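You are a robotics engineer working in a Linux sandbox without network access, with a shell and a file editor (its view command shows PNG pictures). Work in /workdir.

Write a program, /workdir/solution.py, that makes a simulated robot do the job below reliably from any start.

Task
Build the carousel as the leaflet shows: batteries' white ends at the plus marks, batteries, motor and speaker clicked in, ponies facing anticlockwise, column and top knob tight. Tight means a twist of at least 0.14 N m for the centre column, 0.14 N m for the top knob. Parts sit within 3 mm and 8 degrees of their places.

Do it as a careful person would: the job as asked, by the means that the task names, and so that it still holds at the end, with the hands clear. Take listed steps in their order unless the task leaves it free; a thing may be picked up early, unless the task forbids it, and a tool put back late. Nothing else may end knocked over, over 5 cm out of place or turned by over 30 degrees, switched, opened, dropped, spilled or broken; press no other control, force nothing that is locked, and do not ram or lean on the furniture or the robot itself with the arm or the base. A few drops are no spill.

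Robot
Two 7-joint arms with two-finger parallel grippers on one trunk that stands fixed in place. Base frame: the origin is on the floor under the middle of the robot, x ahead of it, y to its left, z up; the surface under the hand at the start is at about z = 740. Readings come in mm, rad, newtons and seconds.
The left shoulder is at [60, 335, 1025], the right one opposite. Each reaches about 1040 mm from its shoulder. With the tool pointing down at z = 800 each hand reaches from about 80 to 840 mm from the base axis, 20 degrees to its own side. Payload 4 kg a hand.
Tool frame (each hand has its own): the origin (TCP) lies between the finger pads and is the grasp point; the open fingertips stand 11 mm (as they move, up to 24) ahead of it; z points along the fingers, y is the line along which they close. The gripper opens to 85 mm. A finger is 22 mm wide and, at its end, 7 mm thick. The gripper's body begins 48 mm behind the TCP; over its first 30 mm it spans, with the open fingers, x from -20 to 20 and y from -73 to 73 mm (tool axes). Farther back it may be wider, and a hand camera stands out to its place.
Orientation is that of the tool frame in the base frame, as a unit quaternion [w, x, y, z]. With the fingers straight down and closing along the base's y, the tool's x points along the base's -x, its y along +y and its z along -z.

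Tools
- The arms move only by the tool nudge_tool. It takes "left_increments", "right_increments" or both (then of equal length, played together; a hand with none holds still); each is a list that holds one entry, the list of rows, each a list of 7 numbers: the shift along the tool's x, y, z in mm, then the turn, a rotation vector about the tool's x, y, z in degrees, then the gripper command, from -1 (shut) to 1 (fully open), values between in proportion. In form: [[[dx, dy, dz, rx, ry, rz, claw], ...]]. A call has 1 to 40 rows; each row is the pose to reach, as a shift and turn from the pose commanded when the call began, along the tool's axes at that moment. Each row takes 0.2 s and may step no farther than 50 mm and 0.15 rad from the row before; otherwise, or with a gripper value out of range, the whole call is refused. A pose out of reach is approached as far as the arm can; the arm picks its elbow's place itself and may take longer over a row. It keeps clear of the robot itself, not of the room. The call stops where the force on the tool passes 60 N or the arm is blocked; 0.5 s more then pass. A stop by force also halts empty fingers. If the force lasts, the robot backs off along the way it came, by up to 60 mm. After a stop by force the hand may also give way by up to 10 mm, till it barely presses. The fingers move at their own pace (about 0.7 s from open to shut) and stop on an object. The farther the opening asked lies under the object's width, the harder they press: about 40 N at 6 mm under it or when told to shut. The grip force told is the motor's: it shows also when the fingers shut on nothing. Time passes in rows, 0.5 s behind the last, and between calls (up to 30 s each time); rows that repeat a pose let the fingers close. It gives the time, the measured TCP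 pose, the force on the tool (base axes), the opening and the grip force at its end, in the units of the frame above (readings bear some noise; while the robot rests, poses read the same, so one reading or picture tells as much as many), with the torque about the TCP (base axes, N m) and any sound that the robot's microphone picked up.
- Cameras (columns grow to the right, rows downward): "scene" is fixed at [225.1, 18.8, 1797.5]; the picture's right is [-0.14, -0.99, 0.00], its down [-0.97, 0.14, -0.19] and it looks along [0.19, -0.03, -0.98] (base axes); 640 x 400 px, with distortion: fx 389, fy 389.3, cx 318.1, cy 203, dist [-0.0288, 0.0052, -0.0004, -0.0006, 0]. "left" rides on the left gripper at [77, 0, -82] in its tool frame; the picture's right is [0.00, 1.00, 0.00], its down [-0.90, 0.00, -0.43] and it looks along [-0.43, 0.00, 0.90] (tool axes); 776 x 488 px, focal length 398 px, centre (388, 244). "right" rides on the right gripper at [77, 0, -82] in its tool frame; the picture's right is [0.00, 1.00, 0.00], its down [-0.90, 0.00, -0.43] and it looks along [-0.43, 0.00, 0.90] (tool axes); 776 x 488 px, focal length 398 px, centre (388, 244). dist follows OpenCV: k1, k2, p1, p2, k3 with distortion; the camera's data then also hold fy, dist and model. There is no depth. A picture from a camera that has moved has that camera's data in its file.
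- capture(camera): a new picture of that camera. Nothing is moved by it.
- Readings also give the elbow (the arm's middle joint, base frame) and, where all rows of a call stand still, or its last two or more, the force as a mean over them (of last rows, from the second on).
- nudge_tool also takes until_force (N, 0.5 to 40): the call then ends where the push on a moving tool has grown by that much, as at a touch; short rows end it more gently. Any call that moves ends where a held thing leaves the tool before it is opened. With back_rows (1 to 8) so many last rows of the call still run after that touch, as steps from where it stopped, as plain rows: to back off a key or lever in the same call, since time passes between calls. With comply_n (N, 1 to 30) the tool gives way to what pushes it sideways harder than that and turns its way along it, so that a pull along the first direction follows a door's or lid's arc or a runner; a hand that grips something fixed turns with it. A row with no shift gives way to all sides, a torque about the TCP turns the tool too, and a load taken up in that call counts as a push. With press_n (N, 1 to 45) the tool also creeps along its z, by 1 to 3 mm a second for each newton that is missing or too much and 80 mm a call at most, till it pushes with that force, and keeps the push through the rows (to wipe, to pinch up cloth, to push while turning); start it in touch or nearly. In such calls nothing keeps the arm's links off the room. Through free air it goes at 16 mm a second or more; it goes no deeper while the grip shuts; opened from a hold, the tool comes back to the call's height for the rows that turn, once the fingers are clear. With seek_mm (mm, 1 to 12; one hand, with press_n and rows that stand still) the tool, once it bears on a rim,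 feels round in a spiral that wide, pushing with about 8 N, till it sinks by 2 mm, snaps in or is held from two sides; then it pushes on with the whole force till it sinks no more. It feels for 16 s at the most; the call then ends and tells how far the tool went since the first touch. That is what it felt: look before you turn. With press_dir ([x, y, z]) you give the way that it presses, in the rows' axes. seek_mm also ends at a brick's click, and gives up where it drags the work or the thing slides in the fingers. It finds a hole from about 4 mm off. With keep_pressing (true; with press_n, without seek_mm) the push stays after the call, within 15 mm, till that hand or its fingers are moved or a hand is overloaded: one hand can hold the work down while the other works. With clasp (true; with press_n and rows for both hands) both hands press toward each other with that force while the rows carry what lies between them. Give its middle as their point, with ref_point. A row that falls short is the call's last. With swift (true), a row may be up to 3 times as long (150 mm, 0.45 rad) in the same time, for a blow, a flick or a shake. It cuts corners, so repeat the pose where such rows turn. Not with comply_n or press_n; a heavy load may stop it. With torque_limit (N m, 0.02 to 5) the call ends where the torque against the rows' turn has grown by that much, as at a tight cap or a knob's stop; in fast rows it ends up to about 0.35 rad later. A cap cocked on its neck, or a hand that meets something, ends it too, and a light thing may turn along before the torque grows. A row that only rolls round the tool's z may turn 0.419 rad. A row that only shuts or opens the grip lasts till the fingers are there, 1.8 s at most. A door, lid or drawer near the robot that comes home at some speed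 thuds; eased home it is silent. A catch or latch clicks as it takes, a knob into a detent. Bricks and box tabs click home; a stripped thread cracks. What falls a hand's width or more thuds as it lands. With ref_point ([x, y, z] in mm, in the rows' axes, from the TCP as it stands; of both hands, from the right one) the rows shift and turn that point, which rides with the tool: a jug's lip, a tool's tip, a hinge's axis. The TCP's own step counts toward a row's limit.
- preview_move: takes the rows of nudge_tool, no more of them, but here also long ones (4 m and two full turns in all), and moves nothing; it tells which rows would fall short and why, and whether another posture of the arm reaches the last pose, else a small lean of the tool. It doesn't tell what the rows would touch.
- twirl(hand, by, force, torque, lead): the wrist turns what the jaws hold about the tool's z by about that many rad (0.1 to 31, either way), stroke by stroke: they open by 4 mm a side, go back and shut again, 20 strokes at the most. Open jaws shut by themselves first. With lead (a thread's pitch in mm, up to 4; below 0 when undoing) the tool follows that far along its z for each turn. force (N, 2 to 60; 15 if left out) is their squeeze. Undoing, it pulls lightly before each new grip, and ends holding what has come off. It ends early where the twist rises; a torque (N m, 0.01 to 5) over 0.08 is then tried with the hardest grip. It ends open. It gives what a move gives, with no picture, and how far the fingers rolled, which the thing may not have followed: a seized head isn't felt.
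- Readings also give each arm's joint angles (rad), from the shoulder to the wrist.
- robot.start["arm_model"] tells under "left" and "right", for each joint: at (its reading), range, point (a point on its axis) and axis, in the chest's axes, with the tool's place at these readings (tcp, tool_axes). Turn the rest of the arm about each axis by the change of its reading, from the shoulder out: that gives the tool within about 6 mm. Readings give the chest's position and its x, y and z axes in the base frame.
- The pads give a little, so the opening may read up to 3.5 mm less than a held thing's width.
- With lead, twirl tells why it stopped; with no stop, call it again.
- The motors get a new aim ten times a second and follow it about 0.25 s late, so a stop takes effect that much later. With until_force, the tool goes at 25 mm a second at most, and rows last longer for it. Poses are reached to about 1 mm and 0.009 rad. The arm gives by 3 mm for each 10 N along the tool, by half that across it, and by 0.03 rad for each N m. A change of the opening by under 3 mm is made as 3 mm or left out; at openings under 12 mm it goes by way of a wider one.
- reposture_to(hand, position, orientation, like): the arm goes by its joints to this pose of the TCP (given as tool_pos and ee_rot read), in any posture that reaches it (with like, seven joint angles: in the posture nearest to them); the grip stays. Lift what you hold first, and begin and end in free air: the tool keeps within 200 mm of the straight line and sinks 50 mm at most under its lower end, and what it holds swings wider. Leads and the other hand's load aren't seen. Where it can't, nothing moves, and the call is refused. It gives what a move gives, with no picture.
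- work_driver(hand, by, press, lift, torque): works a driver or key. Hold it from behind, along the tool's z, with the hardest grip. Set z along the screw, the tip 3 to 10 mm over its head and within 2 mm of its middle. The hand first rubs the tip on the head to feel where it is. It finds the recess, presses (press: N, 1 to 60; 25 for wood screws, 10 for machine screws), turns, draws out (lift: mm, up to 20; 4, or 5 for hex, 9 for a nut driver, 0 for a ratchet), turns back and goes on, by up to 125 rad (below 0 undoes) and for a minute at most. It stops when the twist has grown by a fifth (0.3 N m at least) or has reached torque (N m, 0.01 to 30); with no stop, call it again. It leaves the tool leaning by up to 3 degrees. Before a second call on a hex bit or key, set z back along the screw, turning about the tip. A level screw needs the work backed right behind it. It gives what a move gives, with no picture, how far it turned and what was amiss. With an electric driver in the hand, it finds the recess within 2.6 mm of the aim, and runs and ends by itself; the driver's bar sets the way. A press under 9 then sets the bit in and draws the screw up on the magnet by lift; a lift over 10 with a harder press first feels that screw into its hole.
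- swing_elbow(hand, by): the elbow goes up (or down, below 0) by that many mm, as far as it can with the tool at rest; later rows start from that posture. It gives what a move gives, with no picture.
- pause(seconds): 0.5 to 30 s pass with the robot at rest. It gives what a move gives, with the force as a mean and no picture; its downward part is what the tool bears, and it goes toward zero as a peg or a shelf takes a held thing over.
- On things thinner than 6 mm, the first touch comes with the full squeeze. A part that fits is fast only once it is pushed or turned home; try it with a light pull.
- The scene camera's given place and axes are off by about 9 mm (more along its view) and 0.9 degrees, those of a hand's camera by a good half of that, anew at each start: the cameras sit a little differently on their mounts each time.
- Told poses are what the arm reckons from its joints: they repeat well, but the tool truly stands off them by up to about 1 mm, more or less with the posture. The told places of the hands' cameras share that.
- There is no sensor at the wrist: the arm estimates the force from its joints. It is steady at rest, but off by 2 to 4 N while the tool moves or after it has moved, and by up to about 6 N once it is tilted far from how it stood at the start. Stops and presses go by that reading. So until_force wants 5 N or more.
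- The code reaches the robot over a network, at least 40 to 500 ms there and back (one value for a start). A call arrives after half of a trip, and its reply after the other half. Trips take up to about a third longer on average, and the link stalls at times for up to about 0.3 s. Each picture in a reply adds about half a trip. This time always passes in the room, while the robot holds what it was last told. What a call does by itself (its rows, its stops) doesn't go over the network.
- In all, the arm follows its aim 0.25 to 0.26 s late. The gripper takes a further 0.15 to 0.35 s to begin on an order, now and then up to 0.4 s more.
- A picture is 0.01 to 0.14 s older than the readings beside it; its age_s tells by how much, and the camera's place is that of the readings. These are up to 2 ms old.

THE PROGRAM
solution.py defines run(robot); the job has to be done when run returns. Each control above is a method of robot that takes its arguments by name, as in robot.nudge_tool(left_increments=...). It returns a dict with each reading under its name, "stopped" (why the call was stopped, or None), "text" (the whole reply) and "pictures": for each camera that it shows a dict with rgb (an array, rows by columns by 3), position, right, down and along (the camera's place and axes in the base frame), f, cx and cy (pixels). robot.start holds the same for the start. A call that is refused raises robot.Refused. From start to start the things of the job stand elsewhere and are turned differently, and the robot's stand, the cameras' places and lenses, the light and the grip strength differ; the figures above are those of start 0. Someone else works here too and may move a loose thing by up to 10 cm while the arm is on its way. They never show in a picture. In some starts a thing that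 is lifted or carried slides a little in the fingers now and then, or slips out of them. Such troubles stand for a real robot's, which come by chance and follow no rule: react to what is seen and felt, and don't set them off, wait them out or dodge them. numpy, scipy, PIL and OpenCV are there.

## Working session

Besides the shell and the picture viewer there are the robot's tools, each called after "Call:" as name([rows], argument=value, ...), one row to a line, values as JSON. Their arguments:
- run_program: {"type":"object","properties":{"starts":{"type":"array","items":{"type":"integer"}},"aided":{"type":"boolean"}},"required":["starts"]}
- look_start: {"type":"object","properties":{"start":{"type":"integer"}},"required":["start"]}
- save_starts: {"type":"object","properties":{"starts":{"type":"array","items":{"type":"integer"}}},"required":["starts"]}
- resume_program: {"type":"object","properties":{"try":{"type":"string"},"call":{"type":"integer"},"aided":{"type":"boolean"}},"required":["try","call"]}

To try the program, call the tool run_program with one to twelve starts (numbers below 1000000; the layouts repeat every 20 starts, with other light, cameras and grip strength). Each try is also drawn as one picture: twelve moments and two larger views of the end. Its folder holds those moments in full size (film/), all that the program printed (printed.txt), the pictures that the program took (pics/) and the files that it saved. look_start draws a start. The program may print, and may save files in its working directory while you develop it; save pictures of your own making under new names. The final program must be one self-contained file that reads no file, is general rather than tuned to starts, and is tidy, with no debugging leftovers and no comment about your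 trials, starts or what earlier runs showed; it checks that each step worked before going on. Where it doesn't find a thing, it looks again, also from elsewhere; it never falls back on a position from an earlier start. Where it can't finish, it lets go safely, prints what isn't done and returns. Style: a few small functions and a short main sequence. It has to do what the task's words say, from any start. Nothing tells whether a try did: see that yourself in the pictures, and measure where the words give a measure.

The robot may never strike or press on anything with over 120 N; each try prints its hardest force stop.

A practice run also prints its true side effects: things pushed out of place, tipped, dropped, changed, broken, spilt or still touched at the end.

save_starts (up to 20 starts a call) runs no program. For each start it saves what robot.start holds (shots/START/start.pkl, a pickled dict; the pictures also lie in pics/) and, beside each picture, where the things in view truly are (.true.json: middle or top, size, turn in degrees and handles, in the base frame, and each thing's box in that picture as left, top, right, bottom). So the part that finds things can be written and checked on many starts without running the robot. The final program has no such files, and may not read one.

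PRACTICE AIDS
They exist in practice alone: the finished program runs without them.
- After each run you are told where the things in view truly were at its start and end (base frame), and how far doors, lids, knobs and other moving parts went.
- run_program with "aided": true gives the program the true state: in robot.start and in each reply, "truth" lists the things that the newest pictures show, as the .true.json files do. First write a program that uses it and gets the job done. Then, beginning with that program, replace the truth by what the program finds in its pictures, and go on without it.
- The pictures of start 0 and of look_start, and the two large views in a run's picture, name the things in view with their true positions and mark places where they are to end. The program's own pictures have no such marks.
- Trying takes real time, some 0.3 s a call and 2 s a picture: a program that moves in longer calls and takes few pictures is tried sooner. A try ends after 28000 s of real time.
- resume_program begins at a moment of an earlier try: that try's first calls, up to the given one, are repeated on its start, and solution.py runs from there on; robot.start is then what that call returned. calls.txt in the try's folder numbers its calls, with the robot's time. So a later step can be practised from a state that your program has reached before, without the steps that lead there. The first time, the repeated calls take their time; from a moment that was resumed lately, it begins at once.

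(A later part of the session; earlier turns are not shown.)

```bash
cd /workdir/dev && ls && cat src/f_job.py
```

```text
build.sh
colstat.py
data.py
drops.py
ed.py
final.sh
g1.pkl
geo.py
geo2.py
lg.py
lib0.py
lint.py
mfit.py
mk_tt.py
mkr.py
mkx.py
mont.py
nt
off.py
pfit.py
pm.py
refit.py
replay.py
rl.py
rw.py
sift_cal.py
slides.py
slips.py
src
src_015
src_020
src_025
src_027
src_030
src_031
src_032
src_038
src_048
src_050
t213.py
t213b.py
t_bat.py
t_cal.py
t_cal2.py
t_core.py
t_det.py
t_fake.py
t_fall.py
t_hold.py
t_leaf.py
t_mom.py
t_pre.py
t_round.py
t_shots.py
t_spin.py
t_tt.py
t_tt2.py
t_way.py
tc.py
tests
tv.py
vn.py
# ---------------------------------------------------------------- choosing a grip

LEANS = (0, 4, -4, 8, -8, 14, -14, 20, -20)
CRAMPED = 100.0
IMPOSSIBLE = 1000.0


@dataclass
class Plan:
    """A move of a thing: the tool's pose in the thing's frame, the width gripped (none in a push) and its last pose."""
    cost: float
    thing: Thing = None
    arm: Arm = None
    grip: np.ndarray = None
    width: float = 0.0
    target: np.ndarray = None
    final: bool = False


def cheapest(plans):
    return min(plans, key=lambda plan: plan.cost, default=Plan(np.inf))


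def dearer(plan, by):
    return replace(plan, cost=plan.cost + by)


def opening_for(thing, width):
    """A part that has been handled is measured from all sides, and may lie in a tight spot."""
    return width + (7 if thing.handled else 14)


def grip_at(kind, turn, lean, along=0.0, aside=0.0, lower=0.0):
    """The tool's pose in a part's frame, told against the place where the fingertips usually go."""
    tips = pose(*kind.tips) @ pose(along, 0, 9 * abs(np.sin(np.radians(lean))) - lower, turn)
    return tips @ pose(aside, pitch=180 + lean) @ pose(z=-TIP)


def upright_grips(thing, step):
    """Ways to grip a thing for a step, or just to shift it: the tool's pose in its frame, the width and a cost."""
    kind = thing.kind
    leans = [0] if step and step.fastening == "screw" else LEANS
    for lean, aside in product(leans, (0, 6, -6) if thing.handled and not step else [0]):
        for turn, skew in product(kind.grips, range(-kind.leeway, kind.leeway + 1, 15)):
            yield grip_at(kind, turn + skew, lean, 0, aside), kind.width, (skew / 17) ** 2 + abs(aside)
        for (along, turn, width), flip in product(() if step else kind.spare_grips, (0, 180)):
            yield grip_at(kind, turn + flip, lean, along, aside), width, 3 + abs(aside) / 3


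def fallen_grips(thing):
    """The same for a fallen thing. A squat one is taken round its middle, a long one aslant."""
    kind = thing.kind
    if kind.squat:
        for turn, lean in product(range(0, 360, 90), LEANS):
            axes = pose(yaw=yaw_of(thing.pose @ pose(yaw=thing.upper_side + 90)) + turn)
            low, high = np.percentile(apply(inv(axes), thing.corners), (0, 100), axis=0)
            tool = axes @ pose(*(low + high) / 2, pitch=180 + lean) @ pose(z=3 - TIP)
            yield inv(thing.pose) @ tool, high[1] - low[1], 0
        return
    for side, lean, lower in product((1, -1), range(20, 91, 5), range(0, kind.shank + 1, 15)):
        raised = 11 * np.cos(np.radians(lean)) - min(kind.width / 2 + 1.5, 9.3)
        turn = thing.upper_side + 90 - 90 * side
        yield grip_at(kind, turn, side * lean, 0, side * raised, lower), kind.width, lower / 8


def pose_cost(arm, T, rise, points, tight, roomy):
    """How awkward it is for the arm to come straight down to this pose."""
    stretch, lean = arm.stretch(pose(z=rise) @ T), tilt_of(T @ DOWN)
    bearing, roll = heading(T[:3, 3] - arm.shoulder), abs(arm.split(T)[5])
    if not 300 < stretch < REACH or roll > MAX_ROLL - 3 or lean > 58 or -arm.sign * T[1, 3] > MAX_ACROSS:
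        return IMPOSSIBLE
    touching, near = ((gaps(apply(T, points)) < 0).sum() for gaps in (tight, roomy))
    return (max(0, stretch - 680) / 20 + (roll / 100) ** 4 + max(0, -arm.sign * bearing - 45) / 8 + lean / 4
            + CRAMPED * (touching > 0) + 3 * min(30, touching) + 0.2 * near)


def plan_move(bench, thing, target, step=None):
    """The best way for one arm to take the thing to the target, or to a pose that looks the same."""
    def putting_cost(arm, T, width):
        key = arm, width, tuple(T.round(3).flat)
        if key not in known:
            known[key] = pose_cost(arm, T, step.entry if step else 15, hand_points(width + 4.5), *reliefs)
        return known[key]

    reliefs, known, picks = (bench.relief(0.5, thing), bench.relief(10, thing)), {}, []
    grips = fallen_grips(thing) if thing.fallen else upright_grips(thing, step)
    for arm, (grip, width, cost) in product(bench.arms, grips):
        cost += pose_cost(arm, thing.pose @ grip, 25, hand_points(opening_for(thing, width)), *reliefs)
        for change in [pose(z=-TIP) @ inv(grip) @ failed @ pose(z=TIP) for failed in thing.failed]:
            cost += 9 * (abs(change[1, 1]) > 0.85 and norm(change[:3, 3]) < 8)
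        picks.append(Plan(cost, thing, arm, grip, width, final=bool(step)))
    ends = [target @ pose(yaw=spin) for spin in range(0, 360 if tilt_of(target) < 3 else 1, thing.kind.period or 15)]
    best = Plan(np.inf)
    for plan, end in product(sorted(picks, key=lambda plan: plan.cost), ends):
        if plan.cost < min(best.cost, IMPOSSIBLE):
            cost = putting_cost(plan.arm, end @ plan.grip, plan.width)
            best = cheapest([best, dearer(replace(plan, target=end), cost)])
    return best


def free_places(bench, thing, near, radius):
    """A few places, well apart, where the bare mat has room for the thing."""
    places, gaps = lattice(range(340, 661, 20), range(-400, 401, 20), TABLE), bench.relief(8, thing)
    disc = np.vstack([ring(r, 0, 16) for r in np.linspace(5, radius + 15, 5)])
    bare = [np.prod(spot_match([view], TABLE_TOP, disc, places), axis=0) for view in bench.views.values()]
    chosen = []
    for place in sorted(places[np.max(bare, axis=0) > 0.85], key=lambda place: apart(place, near)):
        if gaps(apply(place, disc[:, :3])).min() > -1 and all(apart(place, other) > 50 for other in chosen):
            chosen.append(place)
    return chosen[:8]


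def plan_relays(bench, thing, step, seat):
    """Moves that stand the thing on the mat, where it can be gripped anew for the step."""
    start = thing.pose
    for place in free_places(bench, thing, pose(480), thing.kind.radius):
        for turn in range(0, thing.kind.period or 1, 60):
            first = plan_move(bench, thing, place @ pose(yaw=yaw_of(start) + turn))
            if first.cost < IMPOSSIBLE:
                thing.pose = first.target
                second, thing.pose = plan_move(bench, thing, seat, step), start
                yield dearer(first, second.cost + 10)


def plan_layings(bench, thing):
    """Moves that lay a fallen thing crosswise in the open: a pony on its side, a squat part upright if it can be."""
    kind, tilt = thing.kind, tilt_of(thing.pose)
    places = free_places(bench, thing, pose(520), max(kind.radius, kind.height / 2 - 10))
    pitches = [(max(0, tilt - 70), 0), (tilt, 28)] if kind.squat else [(80 if thing.on_nose else 90, 0)]
    for (pitch, cost), roll in product(pitches, (40, -40) if thing.on_nose else [0]):
        lying = pose(pitch=pitch) @ pose(z=-kind.height / 2, yaw=180 - thing.upper_side + roll)
        height = max(16 * kind.squat, -apply(lying, np.vstack(kind.solids))[:, 2].min())
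        for place, turn in product(places, (90, -90)):
            yield dearer(plan_move(bench, thing, place @ pose(z=height, yaw=turn) @ lying), cost)


def plan_pushes(bench, thing):
    """Moves that push a thing out of a tight spot with the shut fingertips."""
    def overlap(gaps, move):
        return (gaps(foot + move) < 0).mean()

    tight, roomy, wide = (bench.relief(margin, thing) for margin in (0.5, 10, 25))
    foot = np.insert(thing.corners[:, :2], 2, max(TABLE, thing.corners[:, 2].min()) + 2.5, axis=1)
    for bearing, length in product(range(0, 360, 15), (25, 70)):
        way = pose(*(foot.min(0) + foot.max(0)) / 2, bearing)
        moves, behind = np.linspace(0, length, 6)[:, None] * way[:3, 0], apply(inv(way), foot)[:, 0].min() - 14
        cost = 40 * sum(overlap(tight, move) for move in moves[1:]) + 30 * overlap(wide, moves[-1]) - length / 10
        for arm, turn, lean in product(bench.arms, range(0, 360, 90), (0, 20, -20)):
            tool = way @ pose(behind, 0, abs(lean) / 5, turn, 180 + lean) @ pose(z=-TIP)
            strain = max(pose_cost(arm, pose(*move) @ tool, 25, hand_points(0), tight, roomy) for move in moves)
            yield Plan(cost + strain, thing, arm, inv(thing.pose) @ tool, target=pose(*moves[-1]) @ thing.pose)


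def plan_fitting(bench, thing, step):
    """The best first move toward the step's seat: straight there, by way of the mat, or out of a tight spot."""
    seat = bench.built(step.anchor).pose @ step.seat
    hides_seat = thing.kind.radius > 40 and apart(thing.pose, seat) < 100
    plan = Plan(np.inf) if thing.fallen or hides_seat else plan_move(bench, thing, seat, step)
    if plan.cost > 22 and not thing.on_nose:
        plan = cheapest([plan, *plan_relays(bench, thing, step, seat)])
    if plan.cost > 55 and thing.fallen:
        plan = cheapest([plan, dearer(cheapest(plan_layings(bench, thing)), 55)])
    bother = 95 + 20 * thing.pushes - 40 * len(thing.failed)
    if plan.cost > bother and thing.handled:
        plan = cheapest([plan, dearer(cheapest(plan_pushes(bench, thing)), max(0, bother))])
    return plan


def plan_step(bench, step):
    """The best first move for the handiest part that the step can use. One that has been handled is seen to first."""
    things = bench.loose(step.kind)
    plans = [plan for thing in things if (plan := plan_fitting(bench, thing, step)).cost < IMPOSSIBLE]
    if not plans:
        for thing in things:
            thing.misses += 2
        raise Trouble(f"no {step.kind.name} was found within reach")
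    return min(plans, key=lambda plan: (plan.thing.misses, not plan.thing.handled, plan.cost))


# ---------------------------------------------------------------- handling

PITCH = 1.0
TIGHT = 0.14
NUDGES = [(0, 0), (-0.7, 0), (0.7, 0), (-1.6, 0), (1.6, 0), (0, 0), (0, 0.8), (0, -0.8), (0, 1.6), (0, -1.6),
          (-2.6, 0), (2.6, 0)]


def shut_on(arm, kind, width):
    arm.set_fingers(0)
    if abs(arm.width - width) > 3:
        raise Trouble(f"the fingers missed the {kind.name}")


def approach(bench, plan, opening):
    """Brings the fingers gently down beside the thing. Beside a fallen one they go as deep as they can."""
    arm, thing = plan.arm, plan.thing
    goal = thing.pose @ plan.grip
    points = apply(goal, hand_points(opening))
    height = max(thing.corners[:, 2].max() - points[:, 2].min(), -bench.relief(2, thing)(points).min())
    thing.handled = True
    arm.set_fingers(opening)
    travel(bench, arm, arm.within_reach(pose(z=height + 8) @ goal))
    if arm.slide(pose(z=-2.5 * thing.fallen) @ goal, 5, settle=1, until_force=10) and arm.tool[2, 3] > goal[2, 3] + 3:
        raise Trouble(f"the fingers met something beside the {thing.kind.name}")


def push(bench, plan):
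    plan.thing.pushes += 1
    approach(bench, plan, 0)
    plan.arm.slide(plan.target @ plan.grip, 5, until_force=8)
    plan.thing.pose, plan.thing.failed = plan.arm.tool @ inv(plan.grip), []


def pick(bench, plan, lift=True):
    arm, thing = plan.arm, plan.thing
    thing.failed.append(plan.grip)
    approach(bench, plan, max(13, opening_for(thing, plan.width)))
    shut_on(arm, thing.kind, plan.width)
    arm.load, arm.hold, arm.span, arm.clicked, thing.failed = thing, inv(plan.grip), plan.width, False, []
    note('gripped', thing.kind.name, arm.width, arm.reading('grasp_force'))
    if lift:
        arm.rise(22, 8)


def release(arm):
    """Lets go and draws the fingers up clear of the thing."""
    kind = arm.unload().kind
    arm.set_fingers(max(arm.width + 4.5, 13))
    arm.rise(kind.height - kind.tips[2] + 8)


def check_hold(arm, view):
    """Measures how the part sits in the fingers: as it was gripped, or slid if that fits the picture better."""
    kind, held, pads = arm.load.kind, view.tool @ arm.hold, view.tool @ pose(z=TIP - 5)
    T, share = refine([view], kind, held, (3, 0.5, 0.15, 0.5, 1, 3), 8, pads)
    for reach, sunk in product((8, 14, 24), range(0, kind.shank // 2 + 1, 7)):
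        slid, better = refine([view], kind, held @ pose(z=-sunk), (3, 0.7, 2, 1.5, 5, 6), reach, pads)
        if better > share + 0.05:
            T, share = slid, better
    note('hold', kind.name, to_step(inv(pads) @ T @ inv(held) @ pads), share, view=view, kind=kind, T=T)
    if share > 0.35:
        arm.hold = inv(view.tool) @ T
    view.hide(kind.solids, view.tool @ arm.hold)


def put_down(bench, arm, place):
    thing = arm.load
    travel(bench, arm, arm.within_reach(pose(z=20) @ place @ inv(arm.hold)))
    check_hold(arm, arm.look())
    arm.slide(arm.within_reach(pose(z=8) @ place @ inv(arm.hold)), settle=2)
    arm.sink(pose(z=-15) @ arm.aim, 6)
    release(arm)
    thing.pose = place


def relocate(bench, plan):
    """Moves a thing to another place on the table."""
    if plan.width:
        pick(bench, plan)
        put_down(bench, plan.arm, plan.target)
    else:
        push(bench, plan)


def line_up(bench, arm, step, seat):
    """Holds the part just above its seat, by a picture of both. Returns the tool's pose with the part seated."""
    anchor = bench.built(step.anchor)
    for height in (12, 20, 12):
        travel(bench, arm, arm.within_reach(pose(z=step.entry + height) @ anchor.pose @ seat @ inv(arm.hold)))
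        view = arm.look()
        check_hold(arm, view)
        if step.kind.radius > 40 or sight(bench, view, anchor) < 10:
            return nearest_turn(step.kind, anchor.pose @ seat, arm.aim @ arm.hold) @ inv(arm.hold)
    anchor.misses += 1
    raise Trouble(f"the {step.anchor.name} is not where it was")


def insert(bench, arm, step, seat):
    """Lowers the part into its seat, trying a little to each side if it catches."""
    for nudge in NUDGES:
        goal = line_up(bench, arm, step, seat) @ pose(*nudge)
        arm.slide(pose(z=step.entry) @ goal, settle=2)
        arm.sink(pose(z=-9) @ goal, 6 if step.fastening else 10)
        note('insert', step.kind.name, nudge, arm.tool[:3, 3] - goal[:3, 3], arm.clicked, 'z', (arm.tool @ arm.hold)[2, 3] - TABLE)
        if -5 < arm.tool[2, 3] - goal[2, 3] < step.slack or arm.clicked:
            return
    raise Trouble(f"the {step.kind.name} did not go in")


def click_in(arm):
    """Presses the part home: in the grip, rubbing it to and fro if it catches, and then with the closed fingertips."""
    kind, start = arm.load.kind, arm.aim
    for shift in (0, 2, -2):
        if not arm.clicked and kind is not MOTOR:
            arm.sink(pose(z=-18) @ start @ pose(shift), 24, 1.5)
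    release(arm)
    for force in (25, 32, 39):
        if not arm.clicked:
            above = arm.aim
            arm.set_fingers(0)
            arm.sink(pose(z=-10 - 0.65 * force) @ above, force, 1.5)
            arm.slide(above)
    if not arm.clicked:
        raise Trouble(f"the {kind.name} did not click in")


def press_and_turn(arm, axis, sweep, limit):
    """Turns clockwise about the upright axis, pressing so that the base stays put. Tells whether the limit came."""
    start = pose(z=arm.tool[2, 3] - arm.aim[2, 3] - 5) @ arm.aim
    turns = np.r_[0, np.linspace(0, sweep, int(sweep / 8.3) + 2)]
    return arm.follow([axis @ pose(z=-PITCH * a / 360, yaw=-a) @ inv(axis) @ start for a in turns], torque_limit=limit)


def proven_twist(twists):
    """The mean twist of the last strokes, if it shows that the part is tight. Fewer readings need a wider margin."""
    for number, margin in ((2, 1.5), (4, 1.15), (7, 1.0)):
        if (mean := sum(twists[-number:]) / number) > margin * TIGHT:
            return mean
    return 0.0


def screw_down(arm):
    """Turns the part stroke by stroke till it is tight. The twist is the torque that goes when the fingers open."""
    kind, axis, height, twists = arm.unload().kind, level(arm.aim @ arm.hold), arm.tool[2, 3], [0.0]
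    for _ in range(40):
        roll, stiff = arm.split(arm.aim)[5], twists[-1] > 0.5 * TIGHT
        if stiff or press_and_turn(arm, axis, max(1, roll + MAX_ROLL - 20), 0.22):
            press_and_turn(arm, axis, 45 if stiff and twists[-1] < 1.5 * TIGHT else 15, 0.7)
        loaded, rolled = arm.reading("moment")[2], arm.split(arm.aim)[5]
        arm.set_fingers(kind.width + 8)
        twists.append(loaded - arm.reading("moment")[2])
        note('stroke', roll, arm.split(arm.tool)[[2, 5]], height, 'twist', twists[-1])
        if twist := proven_twist(twists):
            print(f"The {kind.name} is tight, at a twist of {twist:.2f} N m.")
            arm.rise(kind.height - kind.tips[2] + 13)
            return
        height -= PITCH * (roll - rolled) / 360 * (not stiff)
        arm.slide(arm.join(np.r_[axis[:2, 3], height, 0, 0, rolled if rolled > -60 else MAX_ROLL - 5]))
        shut_on(arm, kind, kind.width)
    raise Trouble(f"the {kind.name} did not get tight")


def fasten(arm, step):
    """Clicks or screws the part in, and lets it go. A part that may be on its thread is not picked up again."""
    if step.fastening == "click":
        click_in(arm)
    elif step.fastening == "screw":
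        try:
            screw_down(arm)
        except Trouble as trouble:
            raise Failure(trouble) from trouble
    else:
        release(arm)


def is_seated(bench, arm, step, seat, thing):
    """Tells whether a picture shows the part in its seat."""
    anchor = bench.built(step.anchor)
    for sidestep in SIDESTEPS:
        thing.pose = anchor.pose @ seat
        view = view_of(bench, arm, thing, arm.aim, sidestep)
        if thing.kind.radius < 40:
            sight(bench, view.behind([thing]), anchor)
        T, share = refine([view], thing.kind, anchor.pose @ seat, (20, 20, 0, 0, 0, 3))
        miss = to_step(inv(anchor.pose @ seat) @ T)
        note('confirm', miss, share, view=view, kind=thing.kind, T=T)
        if share > 0.4 and norm(miss[:2]) < 3 + thing.kind.radius // 40 * 3 and abs(miss[5]) < 8:
            return True
    return False


# ---------------------------------------------------------------- the job

TRIES = 9


def bring_near(bench):
    """Shifts the base a little if no arm could well stand upright over the finished carousel."""
    def stretch(T):
        return min(arm.stretch(T @ pose(z=215) @ DOWN) for arm in bench.arms)

    base = bench.built(BASE)
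    gaps = bench.relief(6, base)
    places = [pose(*shift) @ bench.home for r in (0, 20, 30, 40) for shift in ring(r, 0)[:, :2]]
    places = [T for T in places if gaps(apply(T, ring(BASE.radius, 0, 90)[:, :3])).min() > -1]
    place = min(places + [base.pose], key=stretch)
    if stretch(base.pose) > max(REACH - 15, stretch(place) + 5):
        plan = plan_move(bench, base, place)
        note('near', stretch(base.pose), stretch(place), plan.cost)
        if plan.cost < 30:
            inspect(bench, plan.arm, base, base.pose @ plan.grip)
            relocate(bench, plan)


def prepare(bench, step):
    """Gets a part to where it can go straight to its seat. Returns the plan for that, and the seat on the anchor."""
    anchor = bench.built(step.anchor)
    for _ in range(8):
        find_again(bench, step.kind, anchor)
        plan = plan_step(bench, step)
        note('plan', step.kind.name, plan.arm.side, plan.cost, plan.final, plan.width, plan.arm.split(plan.thing.pose @ plan.grip).round(), plan.arm.split(plan.target @ plan.grip).round())
        seat = inv(anchor.pose) @ plan.target
        if plan.final and (step.kind.radius > 40 or step is STEPS[0]):
            if not inspect(bench, plan.arm, anchor, plan.target @ plan.grip):
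                continue
        if not inspect(bench, plan.arm, plan.thing, plan.thing.pose @ plan.grip):
            continue
        if plan.final:
            return plan, seat
        relocate(bench, plan)
    raise Trouble(f"the {step.kind.name} could not be gripped as it is needed")


def fit_part(bench, step):
    """Takes a loose part to its seat, fastens it there and checks it."""
    if step.kind in (BATTERY, GEAR):
        bring_near(bench)
    plan, seat = prepare(bench, step)
    away = norm((inv(bench.built(step.anchor).pose @ seat) @ plan.thing.pose)[:3, 3])
    on_thread = step.fastening == "screw" and away < step.slack
    pick(bench, plan, lift=not on_thread)
    if not on_thread:
        insert(bench, plan.arm, step, seat)
    fasten(plan.arm, step)
    if not is_seated(bench, plan.arm, step, seat, plan.thing):
        if not step.fastening:
            raise Trouble(f"the {step.kind.name} is not in its place")
        print(f"The {step.kind.name} was felt to be fast, but no picture confirms its place.")
    bench.build(plan.thing, bench.built(step.anchor).pose @ seat)


def get_ready(bench):
    """Calibrates both cameras on the large parts, and then finds everything."""
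    bench.views.clear()
    survey(bench, [BASE, TURNTABLE, CANOPY, COLUMN, LEAFLET])
    for arm in reversed(bench.arms):
        calibrate(bench, arm)
    bench.things.clear()
    survey(bench, PARTS + FIXTURES)
    bench.home = bench.built(BASE).pose


def set_aside(bench, arm):
    """Sets the held thing down on a free place of the mat or, if the way there is blocked, leaves it where it is."""
    thing = arm.load
    reliefs = bench.relief(0.5, thing), bench.relief(10, thing)
    places = [thing.pose] if thing.pose[2, 3] < TABLE + 2 and tilt_of(thing.pose) < 3 else []
    for place in free_places(bench, thing, arm.aim, thing.kind.radius):
        places += [place @ pose(yaw=turn) for turn in range(0, 360, 45)]
    costs = [pose_cost(arm, T @ inv(arm.hold), 20, hand_points(arm.width + 14), *reliefs) for T in places]
    try:
        put_down(bench, arm, places[np.argmin(np.maximum(costs, 15))] if places else level(thing.pose))
    finally:
        if arm.load:
            arm.unload()


def let_go(bench):
    for arm in bench.arms:
        if arm.load:
            set_aside(bench, arm)
        elif arm.opening == 0:
            arm.set_fingers(arm.width + 13)


def persist(bench, action, *arguments):
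    """Runs the action; after any trouble it lets go and begins anew."""
    for _ in range(TRIES):
        try:
            let_go(bench)
            return action(bench, *arguments)
        except Trouble as trouble:
            print(f"Trouble: {trouble}.")
    raise Failure(f"{TRIES} tries did not work")


def run(robot):
    bench, to_do = Bench(robot), list(STEPS)
    try:
        persist(bench, get_ready)
        while to_do:
            persist(bench, fit_part, to_do[0])
            to_do.pop(0)
        print("The carousel is built.")
    except Failure as failure:
        print(f"Giving up, as {failure}. Not done: {', '.join(step.kind.name for step in to_do)}.")
    for arm in bench.arms:
        with suppress(Failure):
            persist(bench, park, arm)
```

```bash
cd /workdir/dev && cat tests/tw_head.py tests/twist5.py; cat mkx.py; cat src/d_arm.py
```

```text
np.set_printoptions(precision=2, suppress=True, linewidth=200)
def note(*a, **k): print('   ', *a)
def run(robot):
    robot.start.update(EXTRA)
    arm = min((Arm(robot, s) for s in ('left', 'right')), key=lambda a: a.tool[2, 3]); arm.set_fingers(30)
    print('z at start', arm.tool[2, 3]); home = pose(z=927 - arm.aim[2, 3]) @ arm.aim
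    arm.slide(pose(z=60) @ home); arm.set_fingers(80)
    for off in ((0, 0, 0), (30, 0, -30), (-30, 20, -30)):
        arm.slide(pose(z=60) @ home @ pose(*off), settle=1)
        y = {t['name']: t for t in robot.capture(camera=arm.side)['truth']}
        if 'top knob' in y: break
    print(home[:3, 3], y.get('top knob'))
    offset = home[:2, 3] - y['striped canopy']['centre'][:2]
    arm.slide(pose(z=60) @ home); arm.set_fingers(30); arm.slide(home, 10, settle=2)
    def T(): return {t['name']: t for t in arm.reply['truth']}
    def truth():
        y = T(); b = y['carousel base']
        return 'knob %s col %s can %s base %s %s' % (*[(y[n]['yaw'] - b['yaw']) % 360 if n in y else None for n in ('top knob', 'centre column', 'striped canopy')], b['yaw'], b['centre'][:2])
    def goto(deep, roll=100):
        arm.slide(arm.join(np.r_[T()['striped canopy']['centre'][:2] + offset, home[2, 3] - deep, 0, 0, roll]), settle=2)
    def stroke(press, sweep, deep=0, per=8.3, shut=0):
        goto(deep); arm.set_fingers(shut); s = pose(z=-press) @ arm.aim; m0 = arm.reading('moment')[2]
        arm.follow([s @ pose(yaw=a) for a in np.r_[0, np.linspace(0, sweep, int(abs(sweep) / per) + 2)]], torque_limit=0.7); m = arm.reading('moment')[2]; f = arm.reading('contact_force')[2]; z = arm.tool[2, 3] - home[2, 3]; g = arm.reading('grasp_force'); w = arm.width
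        arm.set_fingers(30)
        print(press, sweep, deep, 'z %.1f w %.1f g %.0f M %.2f %.2f twist %.2f F %.1f' % (z, w, g, m0, m, m - arm.reading('moment')[2], f - arm.reading('contact_force')[2]), truth())
    def twirl(deep, **k):
        goto(deep); r = arm.reply = robot.twirl(hand=arm.side, **k); arm.aim = arm.tool
        print(deep, k, [l[:200] for l in r['text'].split('\n') if not l.startswith(('t:', 'left_', 'right_', 'chest'))], truth())
np.set_printoptions(precision=2, suppress=True, linewidth=200)
def note(*a, **k): print('   ', *a)
def run(robot):
    robot.start.update(EXTRA)
    arm = min((Arm(robot, s) for s in ('left', 'right')), key=lambda a: a.tool[2, 3]); arm.set_fingers(30)
    print('z at start', arm.tool[2, 3]); home = pose(z=927 - arm.aim[2, 3]) @ arm.aim
    arm.slide(pose(z=60) @ home); arm.set_fingers(80)
    for off in ((0, 0, 0), (30, 0, -30), (-30, 20, -30)):
        arm.slide(pose(z=60) @ home @ pose(*off), settle=1)
        y = {t['name']: t for t in robot.capture(camera=arm.side)['truth']}
        if 'top knob' in y: break
    print(home[:3, 3], y.get('top knob'))
    offset = home[:2, 3] - y['striped canopy']['centre'][:2]
    arm.slide(pose(z=60) @ home); arm.set_fingers(30); arm.slide(home, 10, settle=2)
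    def T(): return {t['name']: t for t in arm.reply['truth']}
    def truth():
        y = T(); b = y['carousel base']
        return 'knob %s col %s can %s base %s %s' % (*[(y[n]['yaw'] - b['yaw']) % 360 if n in y else None for n in ('top knob', 'centre column', 'striped canopy')], b['yaw'], b['centre'][:2])
    def goto(deep, roll=100):
        arm.slide(arm.join(np.r_[T()['striped canopy']['centre'][:2] + offset, home[2, 3] - deep, 0, 0, roll]), settle=2)
    def stroke(press, sweep, deep=0, per=8.3, shut=0):
        goto(deep); arm.set_fingers(shut); s = pose(z=-press) @ arm.aim; m0 = arm.reading('moment')[2]
        arm.follow([s @ pose(yaw=a) for a in np.r_[0, np.linspace(0, sweep, int(abs(sweep) / per) + 2)]], torque_limit=0.7); m = arm.reading('moment')[2]; f = arm.reading('contact_force')[2]; z = arm.tool[2, 3] - home[2, 3]; g = arm.reading('grasp_force'); w = arm.width
        arm.set_fingers(30)
        print(press, sweep, deep, 'z %.1f w %.1f g %.0f M %.2f %.2f twist %.2f F %.1f' % (z, w, g, m0, m, m - arm.reading('moment')[2], f - arm.reading('contact_force')[2]), truth())
    def twirl(deep, **k):
        goto(deep); r = arm.reply = robot.twirl(hand=arm.side, **k); arm.aim = arm.tool
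        print(deep, k, [l[:200] for l in r['text'].split('\n') if not l.startswith(('t:', 'left_', 'right_', 'chest'))], truth())
    print(truth())
    for rep in range(2):
        print('== undo')
        for k in range(4): stroke(5, -25)
        print('== steps')
        for k in range(13): stroke(5, 10)
    print('== weak'); stroke(5, -45); stroke(5, -45)
    for k in range(5): stroke(5, 45, shut=18.3)
    print('== weak deep')
    for k in range(3): stroke(3, 45, 3, shut=18.3)
    print('== strong')
    for k in range(2): stroke(5, 20)
# mkx.py run test : experiment build (arm layer + truth helpers)
from rl import *
import sys
s=rlog(sys.argv[1])[0][2]
src=''.join(open(f'src/{f}.py').read() for f in ('a_geom','b_models','c_vision','d_arm','e_bench','f_job'))
am={k:{'point':np.array(v['point']).tolist()} for k,v in s['arm_model'].items() if k in('left','right')}
src+=f"\nEXTRA={{'arm_model':{am!r},'chest position':{list(map(float,s['chest position']))!r}}}\n"+open(f'tests/{sys.argv[2]}.py').read()
src+='\nARGS=%r\n'%(sys.argv[3:],)
open('/workdir/solution.py','w').write(src)
# ---------------------------------------------------------------- the arms

TIP = 24.2
WRIST = 310.0
REACH = 722.0
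MAX_ROLL = 150.0
MAX_ACROSS = 340.0
EASY_POSTURE = np.radians([-22, 11, 17, 96, -3, 72, 4])


@cache
def hand_points(opening):
    """Points on the fingers, the gripper's body, its camera and the wrist, in the tool's frame."""
    body = [patch((-55, -38, 38, 64, 82, 100), (-21, 0, 21), [-83]), ring(40, -85, 12), ring(55, -170, 12)]
    return np.vstack(finger_solids(opening) + [np.vstack(body)[:, :3]])


class Arm:
    """One arm. Its aim is the pose last commanded, from which the rows of a move count."""

    def __init__(self, robot, side):
        self.robot, self.side = robot, side
        self.sign = 1 if side == "left" else -1
        self.shoulder = np.add(robot.start["chest position"], robot.start["arm_model"][side]["point"][1])
        self.brackets, self.mount, self.mat = [], np.eye(4), None
        self.load, self.hold, self.span = None, None, 0.0
        self.reply, self.clicked = robot.start, False
        self.aim, self.opening = self.tool, 85.0

    def reading(self, name):
        return np.array(self.reply[f"{self.side}_{name}"], float)

    @property
    def tool(self):
        return frame(Rotation.from_quat(np.roll(self.reading("ee_rot"), -1)), self.reading("tool_pos"))

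    @property
    def width(self):
        return float(self.reading("grip_width"))

    @property
    def winding(self):
        """How far the shoulder, upper arm or forearm is turned from the easy posture."""
        return np.degrees(abs(self.reading("joint angles") - EASY_POSTURE)[:5:2].max())

    def stretch(self, T):
        return norm(apply(T, (0, 0, -WRIST)) - self.shoulder)

    def within_reach(self, T, pivot=0.0):
        """The pose, leaned about a point on the tool's axis as far as is needed to reach it."""
        axis = unit(np.cross(T[:3, 3] - self.shoulder, (0, 0, 1))) @ T[:3, :3]
        for _ in range(80):
            if self.stretch(T) > REACH + 2:
                T = T @ from_step(np.r_[0, 0, pivot, axis / 2]) @ pose(z=-pivot)
        return T

    def split(self, T):
        """A pose as place, lean and roll; the roll is zero in the middle of the wrist's range."""
        turn = Rotation.from_matrix((T @ DOWN)[:3, :3])
        yaw = 2 * heading(turn.as_quat()[[3, 2]])
        lean = (turn * Rotation.from_euler("z", -yaw, degrees=True)).as_rotvec(degrees=True)
        return np.r_[T[:3, 3], lean[:2], (yaw - heading(T[:3, 3] - self.shoulder)) % 360 - 180]

    def join(self, v):
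        return from_step(np.r_[v[:5], 0]) @ pose(yaw=v[5] + 180 + heading(v[:3] - self.shoulder)) @ DOWN

    def path(self, start, goal, stride=40.0):
        """Poses from start to goal, a row apart, that keep the wrist within its range."""
        a, b = self.split(start), self.split(goal)
        wrist = -self.sign * np.degrees(self.reading("joint angles")[6])
        for end in (a, b):
            if abs(end[5]) > MAX_ROLL + 10:
                end[5] += 360 * round((wrist - end[5]) / 360)
        count = int(max(norm((b - a)[:3]) / stride, norm((b - a)[3:]) / 8)) + 1
        while True:
            poses = [self.join(v) for v in np.linspace(a, b, count + 1)]
            poses = [start] + [self.within_reach(T) for T in poses[1:-1]] + [goal]
            if all(norm(to_step(inv(p) @ q)[3:]) < 8.4 for p, q in pairwise(poses)):
                return poses[1:]
            if count > 300:
                raise Trouble("a pose is out of reach")
            count += 1 + count // 8

    def unload(self):
        """Notes that the held thing stays where it is now, and returns it."""
        thing, self.load = self.load, None
        thing.pose = self.tool @ self.hold
        return thing

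    def follow(self, poses, **options):
        """Plays the poses as rows. Tells whether a wanted force or torque stop came."""
        for k in range(0, len(poses), 40):
            part = poses[k:k + 40]
            rows = [[*to_step(inv(self.aim) @ T).tolist(), self.opening / 42.5 - 1] for T in part]
            try:
                self.reply = self.robot.nudge_tool(**{f"{self.side}_increments": [rows]}, **options)
            except self.robot.Refused as refusal:
                raise Trouble(f"a move was refused: {refusal}") from refusal
            self.clicked |= "snap" in self.reply["text"]
            stop = self.reply["stopped"]
            if any(T is not self.aim for T in part):
                self.aim = part[-1] if options and not stop else self.tool
            if self.load and self.width < 0.4 * self.span:
                raise Trouble(f"the {self.unload().kind.name} slipped out of the fingers")
            if stop and not options:
                raise Trouble(f"the arm was stopped: {stop}")
            if stop:
                return True
            if not options and norm(to_step(inv(part[-1]) @ self.tool)) > 10:
                raise Trouble("the arm fell short of its goal")
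        return False

    def slide(self, goal, stride=20.0, settle=0, **options):
        return self.follow(self.path(self.aim, goal, stride) + [goal] * settle, **options)

    def rise(self, by, stride=12.0):
        self.slide(self.within_reach(pose(z=by) @ self.aim), stride)

    def sink(self, goal, force, stride=3.0):
        """Goes down toward the goal till the push has grown by the force, and eases off."""
        if not self.slide(goal, stride, until_force=force):
            self.slide(self.tool)

    def set_fingers(self, opening):
        self.opening = float(opening)
        self.follow([self.aim])

    def unwind(self):
        """Takes the easiest posture that leaves the tool as it stands."""
        with suppress(self.robot.Refused):
            self.reply = self.robot.reposture_to(hand=self.side, position=self.reading("tool_pos").tolist(),
                                                 orientation=self.reading("ee_rot").tolist(),
                                                 like=EASY_POSTURE.tolist())
            self.aim = self.tool

    def look(self):
        return View(self, self.robot.capture(camera=self.side)["pictures"][self.side])
```

```bash
cd /workdir/dev && tail -20 /workdir/solution.py | cut -c1-200
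```

```text
        arm.follow([s @ pose(yaw=a) for a in np.r_[0, np.linspace(0, sweep, int(abs(sweep) / per) + 2)]], torque_limit=0.7); m = arm.reading('moment')[2]; f = arm.reading('contact_force')[2]; z = arm.
        arm.set_fingers(30)
        print(press, sweep, deep, 'z %.1f w %.1f g %.0f M %.2f %.2f twist %.2f F %.1f' % (z, w, g, m0, m, m - arm.reading('moment')[2], f - arm.reading('contact_force')[2]), truth())
    def twirl(deep, **k):
        goto(deep); r = arm.reply = robot.twirl(hand=arm.side, **k); arm.aim = arm.tool
        print(deep, k, [l[:200] for l in r['text'].split('\n') if not l.startswith(('t:', 'left_', 'right_', 'chest'))], truth())
    print(truth())
    for rep in range(2):
        print('== undo')
        for k in range(4): stroke(5, -25)
        print('== steps')
        for k in range(13): stroke(5, 10)
    print('== weak'); stroke(5, -45); stroke(5, -45)
    for k in range(5): stroke(5, 45, shut=18.3)
    print('== weak deep')
    for k in range(3): stroke(3, 45, 3, shut=18.3)
    print('== strong')
    for k in range(2): stroke(5, 20)

ARGS=[]
```

Call:
resume_program(try="048_start105", call=444, aided=true)

```text
start 105: the program ran to its end; ended at 1573 s after 196 calls; force stops 0; side effects: none; picture: runs/053_start105/film.png
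truly, at the start (base frame, mm): carousel base middle [595.0, 105.0, 768.0], turned 92.0 degrees; crown gear middle [305.0, 264.0, 748.0], turned -75.0 degrees; turntable middle [593.0, 405.0, 748.0], turned 60.0 degrees; pony middle [362.0, 472.0, 787.0], turned -79.0 degrees; pony middle [374.0, 408.0, 787.0], turned -79.0 degrees; pony middle [387.0, 343.0, 787.0], turned -79.0 degrees; pony middle [411.0, 482.0, 787.0], turned -79.0 degrees; pony middle [423.0, 417.0, 787.0], turned -79.0 degrees; pony middle [436.0, 352.0, 787.0], turned -79.0 degrees; striped canopy middle [613.0, -88.0, 760.0], turned -5.0 degrees; collar middle [457.0, 31.0, 744.0], turned -109.0 degrees; battery middle [457.0, -127.0, 747.0], turned -93.0 degrees; battery middle [328.0, -250.0, 747.0], turned -31.0 degrees; carousel motor middle [277.0, 138.0, 747.0], turned 9.0 degrees; speaker middle [451.0, 182.0, 746.0], turned 137.0 degrees; centre column middle [502.0, -210.0, 801.0], turned -109.0 degrees
truly, at the end (base frame, mm): carousel base middle [598.0, 103.0, 768.0], turned 80.0 degrees; turntable middle [598.0, 103.0, 778.0], turned 19.0 degrees; pony middle [547.0, 85.0, 816.0], turned -70.0 degrees; striped canopy middle [598.0, 103.0, 872.0], turned 16.0 degrees; collar middle [598.0, 103.0, 896.0], turned -109.0 degrees; top knob middle [598.0, 103.0, 915.0], turned 68.0 degrees; leaflet middle [819.0, 182.0, 873.0], turned -88.0 degrees; bridge plate middle [447.0, -495.0, 746.0], turned -93.0 degrees; cell rest middle [357.0, 5.0, 745.0], turned -90.0 degrees; winch case middle [547.0, -490.0, 763.0], turned -88.0 degrees; pony stand middle [398.0, 413.0, 747.0], turned -79.0 degrees
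301.0 base 84.0 [599.0, 103.0]
5 10 0 z 0.2 w 22.0 g 44 M -0.20 -0.05 twist 0.03 F 7.4 knob None col 164.0 can 301.0 base 84.0 [599.0, 103.0]
5 10 0 z 0.2 w 21.6 g 43 M -0.12 0.03 twist -0.01 F 7.3 knob None col 164.0 can 301.0 base 84.0 [599.0, 103.0]
5 10 0 z -0.4 w 21.6 g 44 M -0.06 0.00 twist 0.02 F 6.6 knob None col 164.0 can 301.0 base 84.0 [599.0, 103.0]
5 10 0 z -0.1 w 22.0 g 43 M -0.02 0.05 twist 0.11 F 7.6 knob None col 164.0 can 301.0 base 84.0 [599.0, 103.0]
5 10 0 z 0.0 w 21.6 g 44 M -0.05 0.30 twist 0.15 F 7.1 knob None col 164.0 can 300.0 base 84.0 [599.0, 103.0]
5 10 0 z -0.3 w 22.0 g 43 M 0.13 0.16 twist 0.16 F 7.4 knob None col 164.0 can 300.0 base 84.0 [599.0, 103.0]
5 10 0 z 0.7 w 21.6 g 44 M -0.17 0.08 twist 0.26 F 7.3 knob None col 164.0 can 300.0 base 84.0 [599.0, 103.0]
5 10 0 z -0.7 w 21.6 g 44 M -0.05 0.31 twist 0.27 F 7.1 knob None col 163.0 can 299.0 base 84.0 [599.0, 103.0]
5 10 0 z -0.7 w 21.6 g 43 M 0.00 0.19 twist 0.26 F 6.0 knob None col 163.0 can 299.0 base 84.0 [599.0, 103.0]
5 10 0 z 0.0 w 21.6 g 44 M -0.05 0.14 twist 0.21 F 7.4 knob None col 163.0 can 299.0 base 84.0 [599.0, 103.0]
== weak
5 -45 0 z -0.4 w 22.0 g 44 M -0.05 0.00 twist -0.03 F 7.9 knob None col 163.0 can 299.0 base 84.0 [600.0, 103.0]
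5 -45 0 z 0.5 w 22.0 g 44 M -0.11 -0.18 twist -0.01 F 7.4 knob None col 163.0 can 299.0 base 84.0 [600.0, 103.0]
5 45 0 z -0.6 w 22.0 g 17 M -0.01 -0.13 twist 0.02 F 6.4 knob None col 163.0 can 299.0 base 84.0 [600.0, 103.0]
5 45 0 z -2.0 w 22.0 g 15 M -0.01 0.28 twist 0.09 F 5.0 knob None col 163.0 can 299.0 base 84.0 [600.0, 103.0]
5 45 0 z -3.2 w 21.6 g 18 M 0.15 0.14 twist 0.06 F 2.1 knob None col 163.0 can 299.0 base 84.0 [600.0, 103.0]
5 45 0 z -2.6 w 21.6 g 18 M -0.02 0.28 twist 0.19 F 1.9 knob None col 163.0 can 298.0 base 84.0 [600.0, 103.0]
5 45 0 z -3.2 w 21.6 g 18 M -0.01 0.12 twist 0.03 F 2.4 knob None col 163.0 can 298.0 base 83.0 [601.0, 103.0]
== weak deep
3 45 3 z -4.5 w 21.6 g 19 M -0.02 0.00 twist 0.07 F 3.1 knob None col 163.0 can 298.0 base 82.0 [600.0, 103.0]
3 45 3 z -4.4 w 21.6 g 18 M -0.06 0.34 twist 0.17 F 4.2 knob None col 163.0 can 298.0 base 80.0 [598.0, 103.0]
3 45 3 z -4.6 w 21.6 g 18 M 0.02 0.26 twist 0.07 F 2.6 knob None col 163.0 can 298.0 base 80.0 [598.0, 103.0]
== strong
5 20 0 z 0.1 w 21.6 g 44 M -0.10 0.21 twist 0.26 F 7.1 knob None col 162.0 can 297.0 base 80.0 [598.0, 103.0]
5 20 0 z -0.3 w 21.6 g 44 M 0.20 0.28 twist 0.17 F 7.1 knob None col 162.0 can 296.0 base 80.0 [598.0, 103.0]
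```

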